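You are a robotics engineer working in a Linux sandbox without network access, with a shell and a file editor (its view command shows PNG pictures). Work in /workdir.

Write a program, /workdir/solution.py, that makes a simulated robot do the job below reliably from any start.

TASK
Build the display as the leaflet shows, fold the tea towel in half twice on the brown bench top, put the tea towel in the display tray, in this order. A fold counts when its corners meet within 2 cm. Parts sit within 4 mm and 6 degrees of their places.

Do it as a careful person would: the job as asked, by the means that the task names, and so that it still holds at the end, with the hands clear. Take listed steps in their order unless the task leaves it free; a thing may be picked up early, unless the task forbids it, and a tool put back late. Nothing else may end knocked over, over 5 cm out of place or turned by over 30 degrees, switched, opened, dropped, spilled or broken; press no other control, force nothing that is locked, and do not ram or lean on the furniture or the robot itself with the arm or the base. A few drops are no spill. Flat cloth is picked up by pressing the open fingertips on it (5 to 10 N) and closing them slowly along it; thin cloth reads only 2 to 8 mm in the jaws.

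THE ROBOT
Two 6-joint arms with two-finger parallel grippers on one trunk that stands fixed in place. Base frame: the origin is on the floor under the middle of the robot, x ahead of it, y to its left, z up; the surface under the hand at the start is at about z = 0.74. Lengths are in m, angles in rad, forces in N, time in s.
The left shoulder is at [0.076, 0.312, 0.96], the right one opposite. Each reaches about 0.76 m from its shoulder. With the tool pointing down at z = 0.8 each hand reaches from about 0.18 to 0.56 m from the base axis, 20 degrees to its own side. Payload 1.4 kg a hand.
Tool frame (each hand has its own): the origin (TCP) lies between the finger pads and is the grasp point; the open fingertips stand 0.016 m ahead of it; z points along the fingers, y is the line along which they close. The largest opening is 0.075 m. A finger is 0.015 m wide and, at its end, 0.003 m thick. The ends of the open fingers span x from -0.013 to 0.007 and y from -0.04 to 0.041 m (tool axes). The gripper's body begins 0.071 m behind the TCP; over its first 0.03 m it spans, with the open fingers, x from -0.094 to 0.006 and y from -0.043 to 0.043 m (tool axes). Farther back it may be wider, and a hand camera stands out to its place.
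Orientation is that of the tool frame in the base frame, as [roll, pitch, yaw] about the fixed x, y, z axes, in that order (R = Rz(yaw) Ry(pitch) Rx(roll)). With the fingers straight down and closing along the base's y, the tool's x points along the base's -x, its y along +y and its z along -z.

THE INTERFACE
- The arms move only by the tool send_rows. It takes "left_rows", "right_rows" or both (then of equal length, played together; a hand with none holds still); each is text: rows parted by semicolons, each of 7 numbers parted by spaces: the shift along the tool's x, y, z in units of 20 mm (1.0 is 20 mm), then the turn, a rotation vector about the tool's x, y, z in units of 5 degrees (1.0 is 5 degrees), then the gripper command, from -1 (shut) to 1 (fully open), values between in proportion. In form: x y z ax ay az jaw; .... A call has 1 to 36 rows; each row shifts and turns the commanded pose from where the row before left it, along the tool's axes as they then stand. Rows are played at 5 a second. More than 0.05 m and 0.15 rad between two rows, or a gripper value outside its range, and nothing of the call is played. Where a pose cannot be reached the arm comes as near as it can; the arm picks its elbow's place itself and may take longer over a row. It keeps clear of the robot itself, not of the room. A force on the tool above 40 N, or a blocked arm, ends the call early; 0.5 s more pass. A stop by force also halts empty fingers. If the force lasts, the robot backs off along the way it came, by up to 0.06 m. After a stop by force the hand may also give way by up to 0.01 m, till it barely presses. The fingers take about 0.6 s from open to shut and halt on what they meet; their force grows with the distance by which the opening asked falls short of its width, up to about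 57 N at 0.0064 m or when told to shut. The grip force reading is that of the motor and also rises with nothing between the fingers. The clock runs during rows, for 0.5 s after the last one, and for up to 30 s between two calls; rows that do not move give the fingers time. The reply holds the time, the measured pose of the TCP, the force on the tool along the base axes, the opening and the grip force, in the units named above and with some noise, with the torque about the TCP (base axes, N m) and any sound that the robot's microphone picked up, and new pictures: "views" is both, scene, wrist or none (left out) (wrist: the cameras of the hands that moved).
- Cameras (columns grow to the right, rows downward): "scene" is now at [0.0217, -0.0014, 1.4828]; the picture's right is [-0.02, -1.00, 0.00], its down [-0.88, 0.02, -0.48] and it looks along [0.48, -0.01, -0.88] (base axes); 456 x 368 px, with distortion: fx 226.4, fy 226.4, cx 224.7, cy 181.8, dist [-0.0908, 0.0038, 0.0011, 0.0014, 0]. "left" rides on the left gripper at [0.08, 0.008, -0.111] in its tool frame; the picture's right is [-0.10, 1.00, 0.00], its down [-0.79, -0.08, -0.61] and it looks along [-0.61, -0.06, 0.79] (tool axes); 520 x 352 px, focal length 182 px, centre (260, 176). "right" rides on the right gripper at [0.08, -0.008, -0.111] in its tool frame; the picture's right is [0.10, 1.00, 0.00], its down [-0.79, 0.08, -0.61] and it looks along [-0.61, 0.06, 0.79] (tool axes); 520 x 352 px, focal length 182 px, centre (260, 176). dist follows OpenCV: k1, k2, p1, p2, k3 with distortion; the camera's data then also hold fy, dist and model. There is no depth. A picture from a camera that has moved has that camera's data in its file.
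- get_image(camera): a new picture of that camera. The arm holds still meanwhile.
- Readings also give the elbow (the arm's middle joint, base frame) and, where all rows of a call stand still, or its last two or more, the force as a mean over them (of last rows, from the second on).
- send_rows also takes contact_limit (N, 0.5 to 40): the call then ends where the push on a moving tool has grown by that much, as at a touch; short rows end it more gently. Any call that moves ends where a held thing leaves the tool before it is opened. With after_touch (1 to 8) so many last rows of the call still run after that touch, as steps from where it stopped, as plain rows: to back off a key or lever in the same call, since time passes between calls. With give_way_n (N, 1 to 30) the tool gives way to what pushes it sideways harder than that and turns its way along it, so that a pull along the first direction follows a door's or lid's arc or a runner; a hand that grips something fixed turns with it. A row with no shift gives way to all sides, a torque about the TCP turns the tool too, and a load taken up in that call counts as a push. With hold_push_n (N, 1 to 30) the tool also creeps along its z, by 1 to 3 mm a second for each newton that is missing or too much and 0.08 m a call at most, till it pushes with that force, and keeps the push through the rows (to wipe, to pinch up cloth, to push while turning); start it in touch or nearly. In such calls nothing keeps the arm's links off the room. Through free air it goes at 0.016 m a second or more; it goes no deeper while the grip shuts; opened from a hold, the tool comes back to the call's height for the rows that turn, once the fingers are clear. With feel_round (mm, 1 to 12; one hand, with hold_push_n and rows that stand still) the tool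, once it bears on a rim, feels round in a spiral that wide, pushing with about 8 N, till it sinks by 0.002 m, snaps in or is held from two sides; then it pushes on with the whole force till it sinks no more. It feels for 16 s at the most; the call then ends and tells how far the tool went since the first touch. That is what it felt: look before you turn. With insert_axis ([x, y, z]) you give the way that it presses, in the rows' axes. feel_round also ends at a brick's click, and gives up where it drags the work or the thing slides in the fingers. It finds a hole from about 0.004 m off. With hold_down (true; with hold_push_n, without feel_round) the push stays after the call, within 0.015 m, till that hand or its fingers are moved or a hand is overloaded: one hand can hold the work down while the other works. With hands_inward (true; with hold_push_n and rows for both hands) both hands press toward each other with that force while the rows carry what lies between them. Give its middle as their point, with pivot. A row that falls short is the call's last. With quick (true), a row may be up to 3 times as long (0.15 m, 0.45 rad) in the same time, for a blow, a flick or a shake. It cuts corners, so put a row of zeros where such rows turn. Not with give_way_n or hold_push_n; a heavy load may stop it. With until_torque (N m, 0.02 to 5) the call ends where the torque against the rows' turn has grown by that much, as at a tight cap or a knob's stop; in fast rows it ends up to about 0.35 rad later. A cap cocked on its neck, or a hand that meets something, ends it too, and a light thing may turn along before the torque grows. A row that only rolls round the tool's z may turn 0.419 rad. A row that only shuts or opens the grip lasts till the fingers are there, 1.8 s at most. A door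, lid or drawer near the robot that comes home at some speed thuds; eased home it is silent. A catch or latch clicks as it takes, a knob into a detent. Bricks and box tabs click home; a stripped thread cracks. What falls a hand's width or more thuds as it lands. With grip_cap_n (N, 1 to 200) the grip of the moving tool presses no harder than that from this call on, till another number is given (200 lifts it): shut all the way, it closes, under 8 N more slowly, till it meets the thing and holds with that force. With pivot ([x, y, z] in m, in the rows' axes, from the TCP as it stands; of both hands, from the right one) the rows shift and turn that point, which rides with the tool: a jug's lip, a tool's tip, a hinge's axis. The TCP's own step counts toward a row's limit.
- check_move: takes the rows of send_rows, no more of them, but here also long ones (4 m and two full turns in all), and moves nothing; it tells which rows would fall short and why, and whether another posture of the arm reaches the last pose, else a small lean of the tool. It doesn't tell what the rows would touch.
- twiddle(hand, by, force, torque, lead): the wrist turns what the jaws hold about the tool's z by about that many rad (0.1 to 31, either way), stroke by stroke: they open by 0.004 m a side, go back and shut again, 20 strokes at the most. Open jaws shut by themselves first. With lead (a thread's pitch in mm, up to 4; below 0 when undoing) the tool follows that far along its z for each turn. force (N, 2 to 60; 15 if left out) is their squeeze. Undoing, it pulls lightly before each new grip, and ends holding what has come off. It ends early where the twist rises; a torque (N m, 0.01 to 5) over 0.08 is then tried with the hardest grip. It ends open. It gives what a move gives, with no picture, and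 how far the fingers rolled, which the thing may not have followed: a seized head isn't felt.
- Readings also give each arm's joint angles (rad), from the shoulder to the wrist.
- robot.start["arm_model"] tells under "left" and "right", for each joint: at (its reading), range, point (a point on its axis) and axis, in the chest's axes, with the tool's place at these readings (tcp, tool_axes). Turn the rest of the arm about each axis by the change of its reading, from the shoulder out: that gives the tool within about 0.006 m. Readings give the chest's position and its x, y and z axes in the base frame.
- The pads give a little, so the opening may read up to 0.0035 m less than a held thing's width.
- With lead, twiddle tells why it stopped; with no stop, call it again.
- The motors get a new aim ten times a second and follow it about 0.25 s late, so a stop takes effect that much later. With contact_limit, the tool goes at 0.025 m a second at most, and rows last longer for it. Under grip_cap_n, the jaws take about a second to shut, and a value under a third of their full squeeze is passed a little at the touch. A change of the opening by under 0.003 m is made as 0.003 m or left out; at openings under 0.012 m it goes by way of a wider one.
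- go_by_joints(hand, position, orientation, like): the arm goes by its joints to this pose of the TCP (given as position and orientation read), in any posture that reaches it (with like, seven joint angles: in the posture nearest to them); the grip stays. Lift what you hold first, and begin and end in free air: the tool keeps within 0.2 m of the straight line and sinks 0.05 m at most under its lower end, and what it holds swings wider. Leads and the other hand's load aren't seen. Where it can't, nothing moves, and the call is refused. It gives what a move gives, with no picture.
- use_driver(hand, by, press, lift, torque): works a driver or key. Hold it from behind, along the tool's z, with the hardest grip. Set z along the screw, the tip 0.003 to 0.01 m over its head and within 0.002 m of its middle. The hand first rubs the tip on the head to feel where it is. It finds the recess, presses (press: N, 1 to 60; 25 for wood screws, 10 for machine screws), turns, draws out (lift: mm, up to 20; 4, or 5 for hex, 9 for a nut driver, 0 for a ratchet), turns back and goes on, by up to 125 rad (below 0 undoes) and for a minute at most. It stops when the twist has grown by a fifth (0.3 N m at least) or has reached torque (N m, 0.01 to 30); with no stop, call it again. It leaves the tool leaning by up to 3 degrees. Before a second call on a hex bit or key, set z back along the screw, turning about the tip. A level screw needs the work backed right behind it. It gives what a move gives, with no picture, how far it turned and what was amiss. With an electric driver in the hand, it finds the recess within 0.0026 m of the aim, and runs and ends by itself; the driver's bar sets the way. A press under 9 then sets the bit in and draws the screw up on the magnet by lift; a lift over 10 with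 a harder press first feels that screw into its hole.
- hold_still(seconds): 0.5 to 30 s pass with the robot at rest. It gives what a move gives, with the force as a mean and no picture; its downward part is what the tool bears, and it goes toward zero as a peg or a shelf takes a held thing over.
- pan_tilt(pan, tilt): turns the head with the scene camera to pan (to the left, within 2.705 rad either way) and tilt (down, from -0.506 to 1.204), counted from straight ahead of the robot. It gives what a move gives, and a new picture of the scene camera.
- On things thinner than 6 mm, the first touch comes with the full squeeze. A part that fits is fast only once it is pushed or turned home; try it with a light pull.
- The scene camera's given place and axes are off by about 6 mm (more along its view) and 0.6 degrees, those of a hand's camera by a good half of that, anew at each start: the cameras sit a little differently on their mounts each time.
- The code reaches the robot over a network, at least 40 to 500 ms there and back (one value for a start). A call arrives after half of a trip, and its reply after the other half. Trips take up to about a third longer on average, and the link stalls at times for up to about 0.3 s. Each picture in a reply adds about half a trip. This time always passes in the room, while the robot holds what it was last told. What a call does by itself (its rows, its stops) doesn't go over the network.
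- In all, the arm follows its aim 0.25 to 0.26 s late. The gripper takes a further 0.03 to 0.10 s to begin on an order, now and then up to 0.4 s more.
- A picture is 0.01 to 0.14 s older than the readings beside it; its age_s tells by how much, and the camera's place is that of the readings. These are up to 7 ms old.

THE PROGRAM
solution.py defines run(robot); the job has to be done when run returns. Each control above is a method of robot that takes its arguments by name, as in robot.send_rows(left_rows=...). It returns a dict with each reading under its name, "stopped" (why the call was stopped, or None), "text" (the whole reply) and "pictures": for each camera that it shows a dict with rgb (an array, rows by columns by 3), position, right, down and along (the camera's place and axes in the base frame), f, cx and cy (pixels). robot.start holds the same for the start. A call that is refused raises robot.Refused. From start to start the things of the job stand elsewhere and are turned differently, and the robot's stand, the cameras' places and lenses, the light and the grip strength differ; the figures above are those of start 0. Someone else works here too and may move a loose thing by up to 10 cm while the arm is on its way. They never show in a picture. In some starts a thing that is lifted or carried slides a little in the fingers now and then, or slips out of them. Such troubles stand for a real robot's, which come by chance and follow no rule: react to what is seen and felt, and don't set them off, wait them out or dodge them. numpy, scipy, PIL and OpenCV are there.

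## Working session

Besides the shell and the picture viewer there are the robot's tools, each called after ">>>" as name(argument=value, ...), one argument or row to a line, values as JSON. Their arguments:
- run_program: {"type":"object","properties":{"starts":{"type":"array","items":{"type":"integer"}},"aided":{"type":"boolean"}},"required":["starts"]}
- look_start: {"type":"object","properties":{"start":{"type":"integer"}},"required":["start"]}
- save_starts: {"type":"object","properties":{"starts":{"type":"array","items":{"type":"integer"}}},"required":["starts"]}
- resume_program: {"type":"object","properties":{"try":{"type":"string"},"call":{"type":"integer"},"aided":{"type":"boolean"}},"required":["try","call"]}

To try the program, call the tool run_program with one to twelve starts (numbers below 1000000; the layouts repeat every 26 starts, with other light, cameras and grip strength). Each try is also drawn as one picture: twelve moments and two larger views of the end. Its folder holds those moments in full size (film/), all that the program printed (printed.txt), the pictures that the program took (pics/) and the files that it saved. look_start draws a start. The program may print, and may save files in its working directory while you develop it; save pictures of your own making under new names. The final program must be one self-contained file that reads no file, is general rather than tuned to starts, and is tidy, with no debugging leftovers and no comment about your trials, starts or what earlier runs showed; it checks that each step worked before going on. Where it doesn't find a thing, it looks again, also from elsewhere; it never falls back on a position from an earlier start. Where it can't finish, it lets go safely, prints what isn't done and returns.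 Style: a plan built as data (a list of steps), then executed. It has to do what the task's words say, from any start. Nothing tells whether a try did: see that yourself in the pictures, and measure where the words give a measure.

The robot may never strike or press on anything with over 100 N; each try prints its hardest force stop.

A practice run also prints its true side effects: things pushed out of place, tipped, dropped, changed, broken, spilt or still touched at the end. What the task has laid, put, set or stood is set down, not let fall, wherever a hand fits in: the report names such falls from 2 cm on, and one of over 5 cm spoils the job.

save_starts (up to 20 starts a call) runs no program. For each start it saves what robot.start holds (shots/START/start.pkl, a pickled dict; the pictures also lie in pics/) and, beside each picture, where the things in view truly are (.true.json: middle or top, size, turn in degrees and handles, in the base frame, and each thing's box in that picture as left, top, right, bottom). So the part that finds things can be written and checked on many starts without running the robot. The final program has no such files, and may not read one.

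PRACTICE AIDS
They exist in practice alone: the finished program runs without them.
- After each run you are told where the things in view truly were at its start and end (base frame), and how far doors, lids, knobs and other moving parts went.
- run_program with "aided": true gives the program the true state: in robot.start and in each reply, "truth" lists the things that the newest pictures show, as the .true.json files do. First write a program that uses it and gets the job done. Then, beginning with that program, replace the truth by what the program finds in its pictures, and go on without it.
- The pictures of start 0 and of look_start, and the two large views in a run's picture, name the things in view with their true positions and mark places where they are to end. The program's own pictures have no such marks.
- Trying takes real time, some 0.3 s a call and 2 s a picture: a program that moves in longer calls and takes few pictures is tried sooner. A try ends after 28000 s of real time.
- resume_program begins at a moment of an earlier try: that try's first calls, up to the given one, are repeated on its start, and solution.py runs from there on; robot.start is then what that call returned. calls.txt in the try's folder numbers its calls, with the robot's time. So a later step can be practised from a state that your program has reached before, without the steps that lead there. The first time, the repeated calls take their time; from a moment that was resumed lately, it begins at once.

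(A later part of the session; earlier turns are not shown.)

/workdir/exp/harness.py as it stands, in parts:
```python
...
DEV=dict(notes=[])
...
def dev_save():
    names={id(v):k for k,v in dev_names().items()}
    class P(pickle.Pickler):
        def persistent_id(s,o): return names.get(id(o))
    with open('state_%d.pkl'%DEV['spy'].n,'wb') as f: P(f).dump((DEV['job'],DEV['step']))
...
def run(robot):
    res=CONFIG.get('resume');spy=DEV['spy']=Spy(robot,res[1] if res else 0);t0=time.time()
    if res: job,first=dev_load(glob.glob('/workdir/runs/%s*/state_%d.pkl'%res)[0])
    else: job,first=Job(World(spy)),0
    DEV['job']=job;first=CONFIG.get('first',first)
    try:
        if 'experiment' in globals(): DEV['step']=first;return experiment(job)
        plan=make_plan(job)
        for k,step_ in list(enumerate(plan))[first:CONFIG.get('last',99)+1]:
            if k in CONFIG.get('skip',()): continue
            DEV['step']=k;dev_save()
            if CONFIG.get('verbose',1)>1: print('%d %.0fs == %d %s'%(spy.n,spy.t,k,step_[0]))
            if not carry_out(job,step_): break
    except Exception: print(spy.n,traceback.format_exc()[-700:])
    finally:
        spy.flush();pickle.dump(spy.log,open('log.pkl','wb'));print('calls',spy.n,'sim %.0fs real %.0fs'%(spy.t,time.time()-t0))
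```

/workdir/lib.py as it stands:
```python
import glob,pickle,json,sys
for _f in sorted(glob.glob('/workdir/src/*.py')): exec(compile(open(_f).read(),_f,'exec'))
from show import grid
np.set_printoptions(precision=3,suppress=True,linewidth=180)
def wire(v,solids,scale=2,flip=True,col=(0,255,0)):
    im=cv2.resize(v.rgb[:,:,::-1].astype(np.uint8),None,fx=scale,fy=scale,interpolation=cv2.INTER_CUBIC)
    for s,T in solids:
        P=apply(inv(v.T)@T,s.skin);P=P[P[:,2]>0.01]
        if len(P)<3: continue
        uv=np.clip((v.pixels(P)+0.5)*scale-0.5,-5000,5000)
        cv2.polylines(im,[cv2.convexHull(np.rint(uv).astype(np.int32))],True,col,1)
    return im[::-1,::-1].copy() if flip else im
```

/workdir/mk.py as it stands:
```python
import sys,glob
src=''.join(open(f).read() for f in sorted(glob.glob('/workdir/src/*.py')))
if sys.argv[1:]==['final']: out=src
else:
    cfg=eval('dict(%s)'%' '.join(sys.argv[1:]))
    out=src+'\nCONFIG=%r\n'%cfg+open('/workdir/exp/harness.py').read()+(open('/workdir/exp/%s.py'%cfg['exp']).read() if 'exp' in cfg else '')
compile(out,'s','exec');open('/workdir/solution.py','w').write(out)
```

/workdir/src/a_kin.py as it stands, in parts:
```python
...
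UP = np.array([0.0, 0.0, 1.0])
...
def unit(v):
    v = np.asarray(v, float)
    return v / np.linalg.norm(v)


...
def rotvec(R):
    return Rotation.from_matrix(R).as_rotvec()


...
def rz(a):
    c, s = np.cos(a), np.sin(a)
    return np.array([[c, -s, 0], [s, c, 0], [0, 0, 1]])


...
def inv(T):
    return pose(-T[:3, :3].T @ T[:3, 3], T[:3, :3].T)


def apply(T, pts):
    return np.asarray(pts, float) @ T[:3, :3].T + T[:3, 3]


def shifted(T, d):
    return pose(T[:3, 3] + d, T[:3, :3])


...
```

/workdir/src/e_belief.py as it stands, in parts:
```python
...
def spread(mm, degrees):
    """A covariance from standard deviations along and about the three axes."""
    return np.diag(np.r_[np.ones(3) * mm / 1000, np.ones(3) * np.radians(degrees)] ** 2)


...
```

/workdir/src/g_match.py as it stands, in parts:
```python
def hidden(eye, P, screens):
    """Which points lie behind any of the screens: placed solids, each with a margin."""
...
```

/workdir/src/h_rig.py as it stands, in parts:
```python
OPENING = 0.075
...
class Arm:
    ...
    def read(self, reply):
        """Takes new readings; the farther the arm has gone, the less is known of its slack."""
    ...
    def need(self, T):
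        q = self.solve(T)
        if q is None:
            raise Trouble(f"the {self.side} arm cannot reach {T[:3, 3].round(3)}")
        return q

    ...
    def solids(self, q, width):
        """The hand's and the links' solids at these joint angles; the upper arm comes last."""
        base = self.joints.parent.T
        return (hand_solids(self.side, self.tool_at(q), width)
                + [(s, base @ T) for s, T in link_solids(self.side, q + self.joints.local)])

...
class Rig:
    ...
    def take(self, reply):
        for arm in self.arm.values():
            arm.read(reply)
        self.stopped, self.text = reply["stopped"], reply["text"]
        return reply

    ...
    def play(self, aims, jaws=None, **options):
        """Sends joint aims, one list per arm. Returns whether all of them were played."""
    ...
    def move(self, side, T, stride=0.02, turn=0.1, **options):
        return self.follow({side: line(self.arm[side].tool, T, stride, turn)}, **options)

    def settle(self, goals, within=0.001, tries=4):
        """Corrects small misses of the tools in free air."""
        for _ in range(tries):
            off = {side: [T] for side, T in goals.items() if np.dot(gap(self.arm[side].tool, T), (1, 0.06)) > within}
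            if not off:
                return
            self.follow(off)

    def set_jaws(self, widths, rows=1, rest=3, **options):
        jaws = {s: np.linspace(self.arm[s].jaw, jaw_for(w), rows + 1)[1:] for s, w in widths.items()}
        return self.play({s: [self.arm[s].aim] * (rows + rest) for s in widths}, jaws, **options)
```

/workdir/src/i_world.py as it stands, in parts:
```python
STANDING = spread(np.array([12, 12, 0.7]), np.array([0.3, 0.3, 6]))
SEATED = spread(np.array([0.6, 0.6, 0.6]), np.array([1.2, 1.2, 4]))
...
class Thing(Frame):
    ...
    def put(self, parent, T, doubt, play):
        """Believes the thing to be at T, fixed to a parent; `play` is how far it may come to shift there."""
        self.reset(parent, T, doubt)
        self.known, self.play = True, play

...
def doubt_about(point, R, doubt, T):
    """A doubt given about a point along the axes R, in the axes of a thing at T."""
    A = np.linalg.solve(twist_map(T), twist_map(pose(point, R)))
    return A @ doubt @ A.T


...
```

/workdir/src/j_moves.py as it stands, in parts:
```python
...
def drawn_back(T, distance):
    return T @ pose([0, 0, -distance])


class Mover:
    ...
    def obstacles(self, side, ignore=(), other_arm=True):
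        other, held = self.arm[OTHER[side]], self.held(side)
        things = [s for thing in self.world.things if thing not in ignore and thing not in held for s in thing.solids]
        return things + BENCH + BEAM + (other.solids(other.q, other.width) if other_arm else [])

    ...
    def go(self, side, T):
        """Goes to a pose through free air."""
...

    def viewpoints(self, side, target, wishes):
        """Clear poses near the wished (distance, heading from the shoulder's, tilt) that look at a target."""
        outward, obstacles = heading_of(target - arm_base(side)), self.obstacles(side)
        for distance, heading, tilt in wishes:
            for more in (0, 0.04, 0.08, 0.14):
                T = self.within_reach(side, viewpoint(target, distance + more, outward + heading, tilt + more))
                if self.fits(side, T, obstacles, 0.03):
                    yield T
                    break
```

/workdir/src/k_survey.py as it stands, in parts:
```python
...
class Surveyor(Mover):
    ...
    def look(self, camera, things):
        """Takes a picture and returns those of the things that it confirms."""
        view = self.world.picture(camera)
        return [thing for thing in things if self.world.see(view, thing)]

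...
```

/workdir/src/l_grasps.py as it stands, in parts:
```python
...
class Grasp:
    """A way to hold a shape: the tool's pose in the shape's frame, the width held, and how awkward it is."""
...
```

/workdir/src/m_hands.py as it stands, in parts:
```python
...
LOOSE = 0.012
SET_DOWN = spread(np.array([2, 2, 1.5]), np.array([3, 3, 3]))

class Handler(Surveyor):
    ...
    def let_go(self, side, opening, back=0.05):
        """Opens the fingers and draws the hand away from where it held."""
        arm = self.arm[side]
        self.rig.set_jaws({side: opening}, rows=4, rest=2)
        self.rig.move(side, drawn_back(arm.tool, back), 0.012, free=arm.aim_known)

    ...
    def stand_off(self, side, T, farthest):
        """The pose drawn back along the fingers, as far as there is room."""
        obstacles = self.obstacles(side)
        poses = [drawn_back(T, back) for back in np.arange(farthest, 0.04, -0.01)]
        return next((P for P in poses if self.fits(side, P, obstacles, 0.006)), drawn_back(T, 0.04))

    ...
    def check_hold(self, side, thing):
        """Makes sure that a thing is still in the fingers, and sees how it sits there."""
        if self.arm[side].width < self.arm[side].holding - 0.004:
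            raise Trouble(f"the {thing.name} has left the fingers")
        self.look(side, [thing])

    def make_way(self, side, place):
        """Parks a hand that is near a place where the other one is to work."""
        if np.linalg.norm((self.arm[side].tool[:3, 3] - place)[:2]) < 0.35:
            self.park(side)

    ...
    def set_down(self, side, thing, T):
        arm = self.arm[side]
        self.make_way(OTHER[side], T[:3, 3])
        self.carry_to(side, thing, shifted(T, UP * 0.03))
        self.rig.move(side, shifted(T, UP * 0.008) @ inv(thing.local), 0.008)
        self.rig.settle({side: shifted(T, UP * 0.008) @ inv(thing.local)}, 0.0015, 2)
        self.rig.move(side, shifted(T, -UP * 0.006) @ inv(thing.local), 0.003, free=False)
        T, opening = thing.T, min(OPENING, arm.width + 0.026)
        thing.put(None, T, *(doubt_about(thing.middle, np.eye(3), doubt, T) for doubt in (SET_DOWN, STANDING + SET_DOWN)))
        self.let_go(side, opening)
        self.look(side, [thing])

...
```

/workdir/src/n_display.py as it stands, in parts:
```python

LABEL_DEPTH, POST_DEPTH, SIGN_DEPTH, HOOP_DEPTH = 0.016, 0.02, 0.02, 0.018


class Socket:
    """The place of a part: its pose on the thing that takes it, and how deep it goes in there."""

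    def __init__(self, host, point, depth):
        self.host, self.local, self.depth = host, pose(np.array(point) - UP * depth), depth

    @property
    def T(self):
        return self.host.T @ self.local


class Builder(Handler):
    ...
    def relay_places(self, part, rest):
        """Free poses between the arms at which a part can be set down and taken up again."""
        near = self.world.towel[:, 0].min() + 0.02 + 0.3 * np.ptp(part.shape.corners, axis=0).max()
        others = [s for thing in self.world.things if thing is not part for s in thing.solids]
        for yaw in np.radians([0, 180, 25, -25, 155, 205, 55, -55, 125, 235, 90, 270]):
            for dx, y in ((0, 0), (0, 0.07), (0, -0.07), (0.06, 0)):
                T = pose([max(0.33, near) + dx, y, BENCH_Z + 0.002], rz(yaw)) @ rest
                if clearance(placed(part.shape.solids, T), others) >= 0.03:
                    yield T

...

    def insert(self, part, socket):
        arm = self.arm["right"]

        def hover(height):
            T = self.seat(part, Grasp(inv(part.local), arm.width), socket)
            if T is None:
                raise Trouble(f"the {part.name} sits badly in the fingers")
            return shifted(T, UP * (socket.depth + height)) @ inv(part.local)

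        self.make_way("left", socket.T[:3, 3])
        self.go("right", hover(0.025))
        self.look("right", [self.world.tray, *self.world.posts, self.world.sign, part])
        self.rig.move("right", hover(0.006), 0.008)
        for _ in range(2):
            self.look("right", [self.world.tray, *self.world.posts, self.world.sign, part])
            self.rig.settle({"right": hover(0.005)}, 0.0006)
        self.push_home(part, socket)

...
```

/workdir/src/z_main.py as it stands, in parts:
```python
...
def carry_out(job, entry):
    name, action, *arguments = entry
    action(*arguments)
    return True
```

View /workdir/v/a.png

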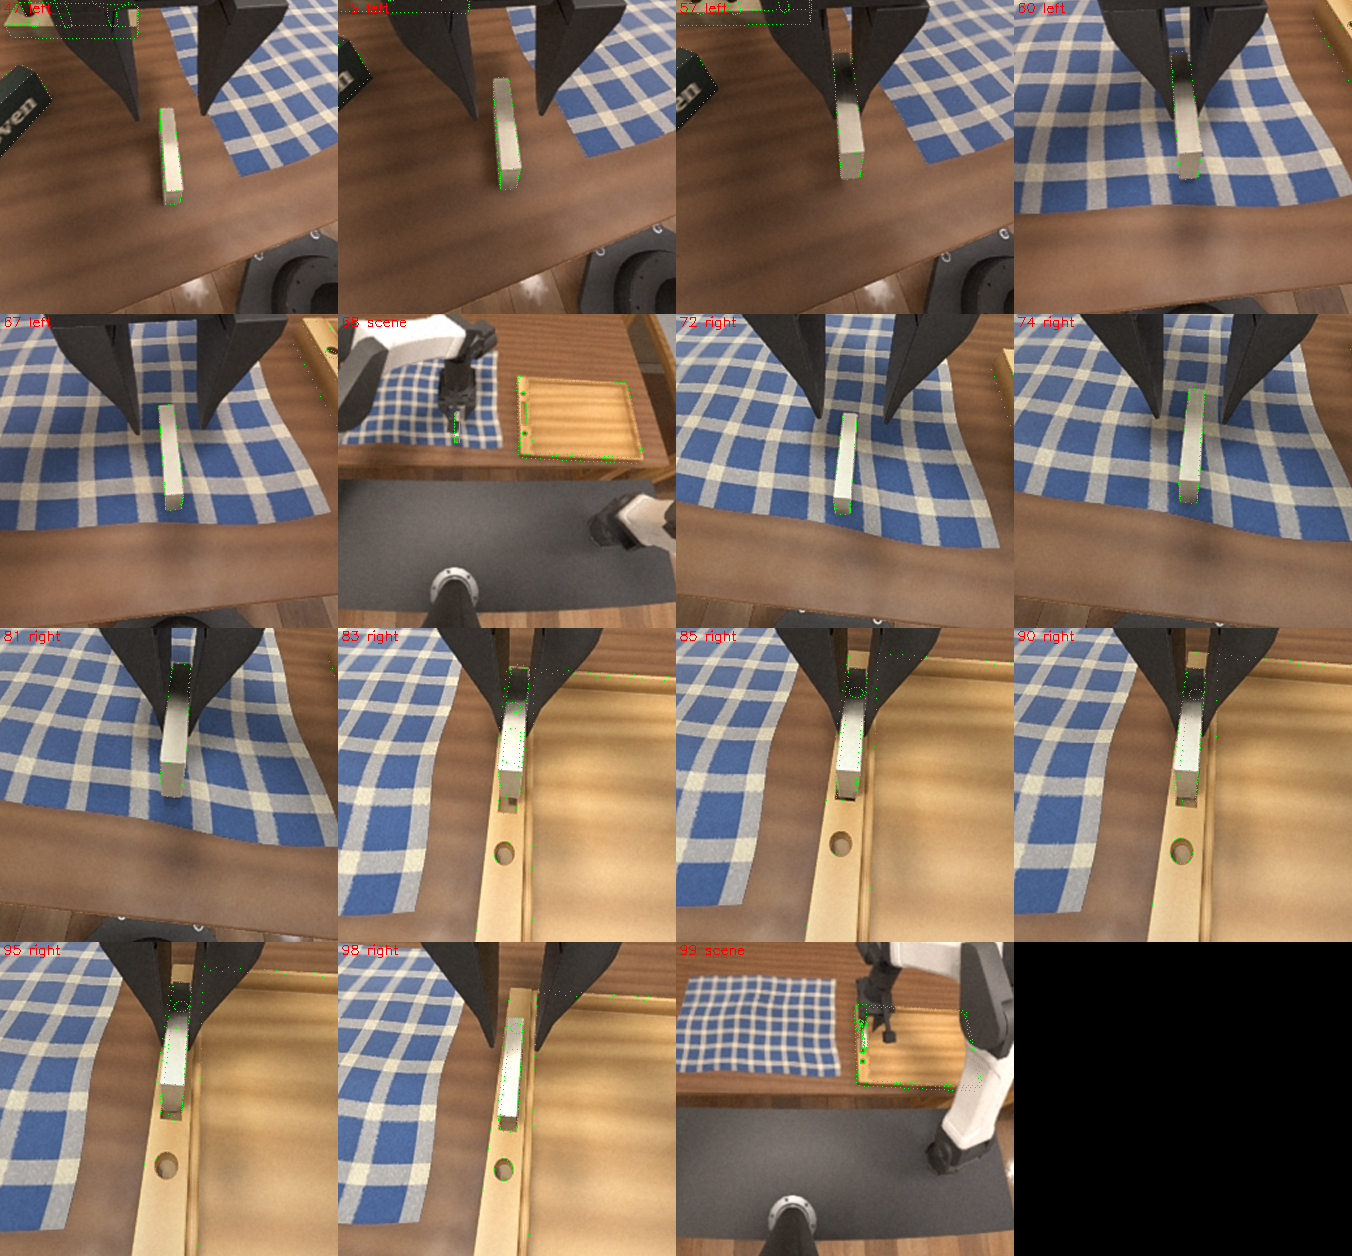

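```bash
cd /workdir && python3 - <<'E'
p='src/n_display.py';s=open(p).read()
old=s[s.index("    def insert(self"):]
new='''    def watch(self, part, T):
        """Brings the left camera to where it sees a part go into its socket at T."""
        left, right = self.arm["left"], self.arm["right"]
        tool = T @ inv(part.local)
        busy = [s for P in (shifted(tool, UP * 0.03), tool, drawn_back(tool, 0.04))
                for s in right.solids(right.need(P), right.width + LOOSE)]
        screens = [(s, P, 0.003) for s, P in right.solids(right.q, right.width)]
        marks = apply(part.T, part.shape.corners * (1, 1, 0.15))
        rated = []
        for P in self.viewpoints("left", T[:3, 3] + UP * 0.03, WATCH_VIEWS, busy):
            eye = (P @ left.camera.local)[:3, 3]
            sights = [unit((e - T[:3, 3]) * (1, 1, 0)) for e in (eye, right.camera.T[:3, 3])]
            rated.append((0.3 * abs(np.cross(*sights)[2]) - hidden(eye, marks, screens).mean()
                          - 2 * np.linalg.norm(eye - T[:3, 3]), P))
        if rated:
            self.go("left", max(rated, key=lambda entry: entry[0])[1])

    def insert(self, part, socket):
        arm, world = self.arm["right"], self.world
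        seat = self.seat(part, Grasp(inv(part.local), arm.width), socket)
        local = inv(socket.T) @ seat
        things = [thing for thing in world.things if world.tray in (thing, thing.parent)] + [part]

        def hover(height):
            return shifted(socket.T @ local, UP * (socket.depth + height)) @ inv(part.local)

        self.make_way("left", socket.T[:3, 3])
        self.go("right", hover(0.02))
        self.look("right", things)
        self.watch(part, seat)
        self.look("left", things)
        self.rig.move("right", hover(0.006), 0.008)
        for _ in range(2):
            self.look("right", things)
            self.look("left", things)
            self.rig.settle({"right": hover(0.004)}, 0.0006)
            print("miss", (inv(socket.T @ local) @ part.T)[:3, 3] * 1000, np.degrees(rotvec((inv(socket.T @ local) @ part.T)[:3, :3])))
        self.push_home(part, socket, local, things)

    def push_home(self, part, socket, local, things):
        arm = self.arm["right"]

        def say(tag):
            D = inv(socket.T) @ part.T @ inv(local)
            print(tag, (D[:3, 3] * 1000).round(1), np.degrees(rotvec(D[:3, :3])).round(1), arm.force)
        say("before")
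        for h in (-0.001, -0.004, -0.008):
            self.rig.move("right", shifted(socket.T @ local, UP * (socket.depth + h)) @ inv(part.local), 0.001, free=False)
            say("at %s" % h)
        self.look("left", things)
        say("seen")
        down = -arm.tool[2, :3]
        self.rig.play({"right": [arm.aim] * 10}, hold_push_n=8, feel_round=4, insert_axis=down.tolist())
        print([l for l in self.rig.text.split("\\n") if not l.startswith(("left_", "right_", "chest", "head", "time"))])
        say("felt")
        self.look("left", things)
        say("seen")
        part.put(socket.host, part.T, SEATED, SEATED)
        self.let_go("right", arm.width + LOOSE)
        self.look("left", things)
        say("left")
'''
s=s.replace(old,new)
s=s.replace("class Socket:","WATCH_VIEWS = [(0.19, heading, tilt) for heading in (-0.9, -0.6, -0.3, 0, 0.4) for tilt in (1.3, 1.0)]\n\n\nclass Socket:",1).replace("0.018\n\n\nWATCH","0.018\nWATCH")
s=s.replace("BENCH_Z + 0.002], rz(yaw))","BENCH_Z + 0.001], rz(yaw))")
open(p,'w').write(s)
p='src/j_moves.py';s=open(p).read()
s=s.replace("def viewpoints(self, side, target, wishes):","def viewpoints(self, side, target, wishes, more_obstacles=()):").replace("self.obstacles(side)\n        for distance","self.obstacles(side) + list(more_obstacles)\n        for distance")
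open(p,'w').write(s)
p='src/m_hands.py';s=open(p).read()
s=s.replace('''        T, opening = thing.T, min(OPENING, arm.width + 0.026)
        thing.put(None, T, *(doubt_about(thing.middle, np.eye(3), doubt, T) for doubt in (SET_DOWN, STANDING + SET_DOWN)))
''','''        T, opening = shifted(T, (thing.T - T)[:3, 3] * (1, 1, 0)), min(OPENING, arm.width + 0.026)
        thing.put(None, T, *(doubt_about(T[:3, 3], np.eye(3), doubt, T) for doubt in (SET_DOWN, STANDING + SET_DOWN)))
''').replace("SET_DOWN = spread(np.array([2, 2, 1.5]), np.array([3, 3, 3]))","SET_DOWN = spread(np.array([2, 2, 0.7]), np.array([1.5, 1.5, 3]))")
open(p,'w').write(s)
E
python3 mk.py "last=5,resume=('013',81)"
```

```text
(no output)
```

>>> resume_program(
  try="013_start0",
  call=81,
  aided=true,
)

```text
start 0: the program ran to its end; ended at 201 s after 27 calls; force stops 0; side effects: none; picture: runs/014_start0/film.png
truly, at the start (base frame, m): display tray middle [0.516, -0.34, 0.754], turned -53.0 degrees; sign post middle [0.56, 0.523, 0.799], turned 166.0 degrees; sign post middle [0.549, 0.48, 0.799], turned 166.0 degrees; dark green sign middle [0.363, 0.565, 0.765], turned 139.0 degrees; cream label block middle [0.317, 0.4, 0.763], turned -12.0 degrees; little woven hoop middle [0.534, 0.417, 0.788], turned -104.0 degrees; tea towel middle [0.445, 0.11, 0.741], its own corners [[0.279, -0.123, 0.741], [0.596, -0.127, 0.745], [0.604, 0.335, 0.741], [0.287, 0.338, 0.741]], 100% lying open; brown bench top top [0.63, 0.1, 0.74], turned -90.0 degrees; display tray top [0.506, -0.348, 0.745], turned -53.0 degrees; post block middle [0.546, 0.465, 0.751], turned -104.0 degrees
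truly, at the end (base frame, m): display tray middle [0.362, -0.332, 0.754], turned -3.0 degrees; dark green sign middle [0.363, 0.565, 0.765], turned 139.0 degrees; cream label block middle [0.37, -0.183, 0.777], turned -3.0 degrees; tea towel middle [0.445, 0.11, 0.741], its own corners [[0.279, -0.123, 0.741], [0.596, -0.127, 0.745], [0.604, 0.335, 0.741], [0.287, 0.338, 0.741]], 100% lying open; brown bench top top [0.63, 0.1, 0.74], turned -90.0 degrees; display tray top [0.361, -0.344, 0.745], turned -3.0 degrees
 81 0s insert label
miss [ 1.638  0.152 20.691] [ 0.015 -0.053 -0.161]
miss [ 0.116 -0.271 20.267] [ 0.034 -0.006 -0.105]
before [ 0.1 -0.3 20.3] [ 0.  -0.  -0.1] [ 0.5  0.1 -2.5]
at -0.001 [-0.3  0.  14.4] [ 0.  -0.1 -0. ] [0.  0.1 1.9]
at -0.004 [-1.1 -0.1 10.4] [-0.   0.2  0. ] [-0.7 -0.2  1.4]
at -0.008 [-0.8  0.1  6.8] [ 0.   0.  -0.1] [-0.1 -0.7  1.6]
seen [ 0.5  0.6 11.9] [ 2.2 -1.1  0.2] [-0.1 -0.7  1.6]
["right joints allow a turn about the tool's z of: [1.745, -2.443]", 'the right tool went since the first touch: [0.0007, -0.0002, 0.0]']
felt [1.2 0.1 3.7] [ 2.1 -0.9 -0.7] [1.4 1.7 9.2]
seen [1.3 0.6 3.8] [ 3.6 -0.6 -0.6] [1.4 1.7 9.2]
left [1.2 0.8 3.3] [ 5.1 -0.3  4.8] [-0.9  0.4 -1. ]
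calls 108 sim 200s real 111s
```

```bash
cd /workdir && python3 ov.py 014 | cut -c1-250; python3 ov.py 014 4 2.0 84-107:170,130,350,300
```

```text
83 r tray True q0.94 s1.28 n86 u1 [3 0 0] yaw 0 tilt 0/0; label True q0.85 s1.26 n49 u10 [2 0 6] yaw -0 tilt 1/4
85 l tray True q0.80 s1.16 n239 u3 [3 0 0] yaw 0 tilt 0/0; label True q0.70 s0.75 n56|q0.82 s0.75 n66 u25 [2 0 1] yaw -0 tilt 2/4
87 r tray True q0.91 s1.24 n77 u2 [3 0 0] yaw 0 tilt 0/0; label True q0.67 s1.26 n51|q0.94 s1.32 n48 u0 [ 1  0 -1] yaw -0 tilt 2/2
88 l tray True q0.84 s1.16 n226 u2 [3 0 0] yaw 0 tilt 0/0; label True q0.76 s0.77 n55 u8 [ 2  0 -2] yaw -0 tilt 2/2
93 r tray True q0.92 s1.23 n77 u1 [3 0 0] yaw 0 tilt 0/0; label True q0.76 s1.28 n51 u2 [ 2  0 -1] yaw -0 tilt 0/1
94 l tray True q0.76 s1.16 n233 u2 [3 0 0] yaw 0 tilt 0/0; label True q0.71 s0.74 n56|q0.70 s0.76 n57 u4 [ 2  0 -2] yaw -0 tilt 0/1
102 l tray True q0.79 s1.13 n206 u1 [3 0 0] yaw 0 tilt 0/0; label True q0.75 s0.73 n30|q0.95 s0.96 n32 u2 [2 1 3] yaw -0 tilt 3/1
104 l tray True q0.79 s1.09 n202 u2 [3 0 0] yaw 0 tilt 0/0; label True q0.92 s0.96 n26 u1 [3 0 3] yaw -0 tilt 4/1
107 l tray True q0.80 s1.14 n232 u0 [3 0 0] yaw 0 tilt 0/0; label True q0.96 s0.88 n57 u5 [3 0 2] yaw 5 tilt 5/0
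108 s tray True q0.62 s1.36 n138|q0.68 s1.37 n137 u1 [3 0 0] yaw 0 tilt 0/0; label True q0.53 s1.12 n34|q0.62 s1.15 n34 u17 [3 2 2] yaw 0 tilt 3/0
```

View /workdir/v/a.png

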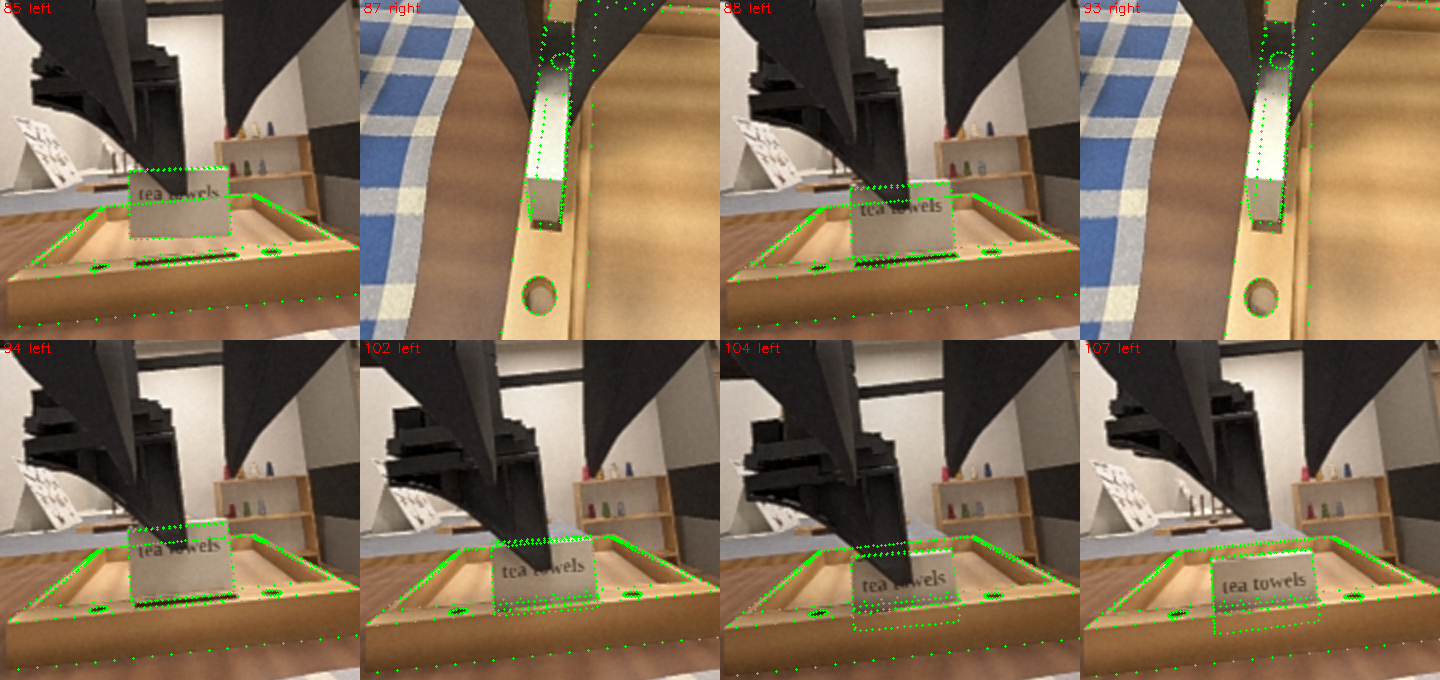

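```bash
cd /workdir && python3 - <<'E'
p='src/n_display.py';s=open(p).read()
old=s[s.index("        self.make_way(\"left\", socket.T[:3, 3])\n        self.go(\"right\", hover"):]
new='''        def say(tag):
            D = inv(socket.T) @ part.T @ inv(local)
            print("  ", tag, (D[:3, 3] * 1000).round(1), np.degrees(rotvec(D[:3, :3])).round(1), arm.force)

        self.make_way("left", socket.T[:3, 3])
        self.go("right", hover(0.02))
        self.check_hold("right", part)
        self.watch(part, seat)
        self.look("left", things)
        self.rig.move("right", hover(0.008), 0.008)
        for _ in range(2):
            self.look("right", things)
            self.look("left", things)
            self.rig.settle({"right": hover(0.005)}, 0.0007, 3)
            say("aligned")
        self.rig.move("right", hover(-0.004), 0.001, free=False)
        say("entered")
        self.rig.play({"right": [arm.aim] * 10}, hold_push_n=6, feel_round=4, insert_axis=(-arm.tool[2, :3]).tolist())
        print([l for l in self.rig.text.split("\\n") if not l.startswith(("left_", "right", "chest", "head", "time"))])
        say("felt")
        self.rig.take(self.rig.robot.hold_still(seconds=0.5))
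        say("still")
        if (part.T - socket.T)[2, 3] > 0.4 * socket.depth:
            self.look("left", things)
            self.rig.move("right", shifted(arm.tool, UP * 0.05), 0.005, free=False)
            return
        part.put(socket.host, socket.T @ local, SEATED, SEATED)
        z = arm.tool[:3, 3]
        self.rig.set_jaws({"right": arm.width + LOOSE}, rows=4, rest=2)
        print("   opened", (arm.tool[:3, 3] - z) * 1000, arm.force)
        self.let_go("right", arm.width)
        self.look("left", things)
        say("left")
'''
s=s.replace(old,new).replace("0.016, 0.02, 0.02, 0.018","0.014, 0.02, 0.02, 0.018")
open(p,'w').write(s)
p='exp/harness.py';s=open(p).read()
s=s.replace("            if not carry_out(job,step_): break\n","            if not carry_out(job,step_): break\n            DEV['step']=k+1;dev_save()\n")
open(p,'w').write(s)
E
python3 mk.py "last=9,resume=('013',81)"
```

```text
(no output)
```

>>> resume_program(
  try="013_start0",
  call=81,
  aided=true,
)

```text
start 0: the program ran to its end; ended at 542 s after 170 calls; force stops 0; side effects: td label is still touched; picture: runs/015_start0/film.png
truly, at the start (base frame, m): display tray middle [0.516, -0.34, 0.754], turned -53.0 degrees; sign post middle [0.56, 0.523, 0.799], turned 166.0 degrees; sign post middle [0.549, 0.48, 0.799], turned 166.0 degrees; dark green sign middle [0.363, 0.565, 0.765], turned 139.0 degrees; cream label block middle [0.317, 0.4, 0.763], turned -12.0 degrees; little woven hoop middle [0.534, 0.417, 0.788], turned -104.0 degrees; tea towel middle [0.445, 0.11, 0.741], its own corners [[0.279, -0.123, 0.741], [0.596, -0.127, 0.745], [0.604, 0.335, 0.741], [0.287, 0.338, 0.741]], 100% lying open; brown bench top top [0.63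, 0.1, 0.74], turned -90.0 degrees; display tray top [0.506, -0.348, 0.745], turned -53.0 degrees; post block middle [0.546, 0.465, 0.751], turned -104.0 degrees
truly, at the end (base frame, m): display tray middle [0.362, -0.332, 0.754], turned -3.0 degrees; dark green sign middle [0.363, 0.565, 0.765], turned 139.0 degrees; cream label block middle [0.37, -0.183, 0.828], turned 0.0 degrees; tea towel middle [0.445, 0.11, 0.741], its own corners [[0.279, -0.123, 0.741], [0.596, -0.127, 0.745], [0.604, 0.335, 0.741], [0.287, 0.338, 0.741]], 100% lying open; brown bench top top [0.63, 0.1, 0.74], turned -90.0 degrees; display tray top [0.361, -0.344, 0.745], turned -3.0 degrees
 -0.0003, 0.0]']
   felt [2.3 1.1 8.6] [ 1.7  0.2 -1. ] [2.4 0.2 7.9]
   still [2.3 1.2 8.6] [ 1.7  0.3 -1.2] [1.7 1.8 7.6]
 141 291s insert label
   aligned [-1.3 -0.6 18.6] [-0.2  0.1 -0. ] [-3.4 -2.2 -0.1]
   aligned [-1.1  0.2 18.5] [-0.   0.1  0.1] [-0.4  0.   0.1]
   entered [ 1.1  0.8 12.2] [-0.  -0.1  0.1] [0.7 1.2 3.4]
['the right tool went since the first touch: [0.0011, 0.0, 0.0001]']
   felt [ 2.5  1.1 11.6] [0.7 0.2 0.7] [2.2 1.1 8.3]
   still [ 2.6  1.  11.6] [0.7 0.2 0.6] [1.7 2.  7.2]
 163 341s insert label
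   aligned [ 1.  -0.4 18.6] [-0.  -0.2  0.2] [-2.8 -0.8 -1. ]
   aligned [-1.  -0.6 17.6] [-0.2  0.  -0.2] [-2.8 -0.6 -0.2]
   entered [-1.1  0.  11.8] [-0.   0.4  0.2] [-1.3  0.5  0.5]
['the right tool went since the first touch: [0.0014, -0.0004, -0.0004]']
   felt [2.1 0.9 9.7] [ 1.5 -0.1  0.3] [1.7 1.2 8.9]
   still [2.1 0.9 9.7] [ 1.5 -0.1  0.2] [ 0.3 -0.6  8.4]
 185 391s insert label
   aligned [-2.8 -0.6 18.6] [-0.1  0.5  0. ] [-3.3 -0.6  0.7]
   aligned [-1.2  0.3 18.9] [ 0.   0.2 -0. ] [-2.6 -2.3  1.2]
   entered [ 0.4  0.3 10. ] [-0.1 -0.1  0.3] [-0.8 -1.1  3.1]
['the right tool went since the first touch: [0.0006, -0.0001, -0.0001]']
   felt [ 1.9 -1.5  9.6] [-0.4 -0.4  1.8] [0.2 1.2 8.1]
   still [ 2.1 -1.6  9.6] [-0.4 -0.4  1.6] [0.8 0.7 8.2]
 207 441s insert label
   aligned [-2.3 -0.7 17.8] [-0.1  0.3  0.3] [-3.6 -0.5 -0.7]
   aligned [ 1.9  1.9 19.4] [ 0.4 -0.3 -0.1] [ 4.1  1.2 -1.6]
   entered [-0.   0.1 13.3] [0. 0. 0.] [0.2 0.  4.9]
['the right tool went since the first touch: [0.0009, 0.0, 0.0002]']
   felt [ 1.2 -0.9 13.2] [-0.4  0.3  0.7] [0.7 2.6 8.8]
   still [ 1.6 -1.  13.1] [-0.4  0.2  0.7] [1.2 0.8 9.6]
 229 492s insert label
   aligned [ 1.   1.  18.8] [ 0.1 -0.2  0.1] [-2.  -0.7 -0.4]
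   aligned [ 0.9 -0.6 19.3] [ 0.  -0.1 -0.3] [-0.9 -1.5  0.5]
   entered [ 0.9  1.4 12.3] [ 0.1 -0.1  0.3] [ 0.5 -0.2  2.3]
['the right tool went since the first touch: [0.0007, 0.0, 0.0003]']
   felt [ 2.1  0.2 12.1] [-0.3  0.4  1.8] [1.1 1.3 8.4]
   still [ 2.   0.6 12.1] [-0.2  0.4  1.8] [0.6 1.6 9.6]
251 Traceback (most recent call last):
  File "solution.py", line 1726, in run
    if not carry_out(job,step_): break
           ~~~~~~~~~^^^^^^^^^^^
  File "solution.py", line 1649, in carry_out
    action(*arguments)
    ~~~~~~^^^^^^^^^^^^
  File "solution.py", line 1563, in fit
    raise Trouble(f"the {part.name} does not get to its place")
<run_path>.Trouble: the label does not get to its place

calls 251 sim 542s real 399s
```

```bash
cd /workdir && head -8 runs/015_start0/printed.txt; python3 ov.py 015 83-163 | cut -c1-200; RAW=1 python3 ov.py 015 4 3.0 93-102:210,200,330,285 113-122:210,200,330,285 136-141:210,200,330,285
```

```text
 81 0s insert label
   aligned [-0.5 -0.3 19.7] [-0.1  0.1 -0. ] [ 3.3  2.4 -2. ]
   aligned [-0.   0.2 19.4] [ 0.2 -0.  -0.1] [ 4.1  1.3 -1.2]
   entered [ 0.3 -0.5  9.5] [-0.1  0.1  0.1] [0.2 1.9 2.9]
['the right tool went since the first touch: [0.0009, -0.0002, -0.0001]']
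   felt [ 2.2 -2.3  9.2] [-0.6 -0.2  1.3] [0.  1.  9.9]
   still [ 2.3 -2.4  9.2] [-0.6 -0.2  1.5] [0.5 1.6 9.2]
 99 192s insert label
83 r label True q0.83 s1.34 n48 u4 [ 1  0 -1] yaw 0 tilt 1/1
85 l tray True q0.81 s1.18 n239 u3 [3 0 0] yaw 0 tilt 0/0; label True q0.81 s0.78 n53 u2 [ 2 -1 -1] yaw 0 tilt 1/1
87 r tray True q0.88 s1.24 n78 u2 [3 0 0] yaw 0 tilt 0/0; label True q0.92 s1.34 n49 u2 [2 0 0] yaw -0 tilt 1/1
88 l tray True q0.82 s1.18 n232 u1 [3 0 0] yaw 0 tilt 0/0; label True q0.58 s0.62 n55|q0.52 s0.69 n54 u1 [ 2  0 -4] yaw -0 tilt 1/1
92 r tray True q0.92 s1.26 n76 u2 [3 0 0] yaw 0 tilt 0/0; label True q0.92 s1.33 n49 u10 [ 3  0 -3] yaw -1 tilt 1/1
93 l tray True q0.78 s1.14 n232 u0 [3 0 0] yaw 0 tilt 0/0; label False q0.60 s0.60 n55|q0.46 s0.59 n54 u0 [ 4  0 -3] yaw -1 tilt 1/1
98 l tray True q0.86 s1.15 n214 u1 [3 0 0] yaw 0 tilt 0/0; label True q0.79 s0.77 n34 u9 [ 3 -2 -2] yaw -1 tilt 0/0
103 r label True q0.94 s1.41 n49 u5 [ 3 -1 -2] yaw -1 tilt 0/1
105 l tray True q0.82 s1.17 n239 u1 [3 0 0] yaw 0 tilt 0/0; label True q0.81 s0.79 n53 u4 [ 2 -1  0] yaw -1 tilt 1/1
107 r tray True q0.92 s1.26 n76 u5 [3 0 0] yaw 0 tilt 0/0; label True q0.96 s1.37 n49 u1 [ 2 -1 -1] yaw -1 tilt 0/1
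108 l tray True q0.84 s1.18 n232 u1 [3 0 0] yaw 0 tilt 0/0; label True q0.62 s0.64 n55|q0.57 s0.68 n54 u29 [ 3  0 -2] yaw -1 tilt 0/1
110 r tray True q0.92 s1.22 n76 u3 [3 0 0] yaw 0 tilt 0/0; label True q0.92 s1.31 n49 u0 [ 3  0 -2] yaw -1 tilt 0/1
111 l tray True q0.86 s1.20 n216 u1 [3 0 0] yaw 0 tilt 0/0; label True q0.61 s0.65 n54|q0.61 s0.69 n54 u4 [ 3  0 -3] yaw -1 tilt 0/1
118 l tray True q0.82 s1.12 n197 u1 [3 0 0] yaw 0 tilt 0/0; label True q0.76 s0.71 n33 u13 [ 3 -1 -1] yaw -1 tilt 1/1
123 r label True q0.92 s1.44 n49 u1 [ 3  0 -1] yaw -1 tilt 0/1
125 l tray True q0.79 s1.19 n239 u1 [3 0 0] yaw 0 tilt 0/0; label True q0.87 s0.82 n53 u2 [ 3 -2 -1] yaw -0 tilt 0/1
127 r tray True q0.91 s1.22 n85 u4 [3 0 0] yaw 0 tilt 0/0; label True q0.94 s1.38 n49 u0 [3 0 0] yaw -1 tilt 0/1
128 l tray True q0.77 s1.18 n232 u1 [3 0 0] yaw 0 tilt 0/0; label True q0.61 s0.61 n55|q0.63 s0.61 n55 u1 [ 3  0 -4] yaw -1 tilt 0/1
132 r tray True q0.87 s1.26 n86 u3 [3 0 0] yaw 1 tilt 0/0; label True q0.86 s1.40 n49 u7 [ 4 -1 -5] yaw -1 tilt 0/1
133 l tray True q0.82 s1.21 n233 u3 [3 0 0] yaw 1 tilt 0/0; label False q0.57 s0.57 n55|q0.56 s0.58 n55 u3 [ 4 -1 -5] yaw -1 tilt 0/1
140 l tray True q0.79 s1.17 n206 u4 [3 0 0] yaw 1 tilt 0/0; label True q0.76 s0.80 n34 u15 [ 3 -1 -1] yaw -1 tilt 2/3
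145 r label True q0.96 s1.40 n49 u3 [ 3  0 -1] yaw -1 tilt 0/1
147 l tray True q0.81 s1.14 n238 u0 [3 0 0] yaw 1 tilt 0/0; label True q0.81 s0.81 n54 u3 [ 3 -1 -1] yaw -1 tilt 1/1
149 r tray True q0.87 s1.27 n76 u7 [3 0 0] yaw 1 tilt 0/0; label True q0.98 s1.36 n49 u1 [ 3 -1 -1] yaw -1 tilt 0/1
150 l tray True q0.78 s1.20 n236 u0 [3 0 0] yaw 1 tilt 0/0; label False q0.60 s0.59 n56|q0.57 s0.58 n56 u0 [ 4 -1 -1] yaw -1 tilt 0/1
154 r tray True q0.88 s1.23 n76 u1 [3 0 0] yaw 1 tilt 0/0; label True q0.90 s1.32 n48 u1 [ 3 -1  0] yaw -1 tilt 0/1
155 l tray True q0.78 s1.18 n216 u0 [3 0 0] yaw 1 tilt 0/0; label True q0.82 s0.78 n54 u3 [ 3 -1 -1] yaw -0 tilt 0/1
162 l tray True q0.76 s1.15 n197 u1 [3 0 0] yaw 1 tilt 0/0; label True q0.88 s0.76 n34 u3 [ 3  0 -1] yaw -1 tilt 1/2
```

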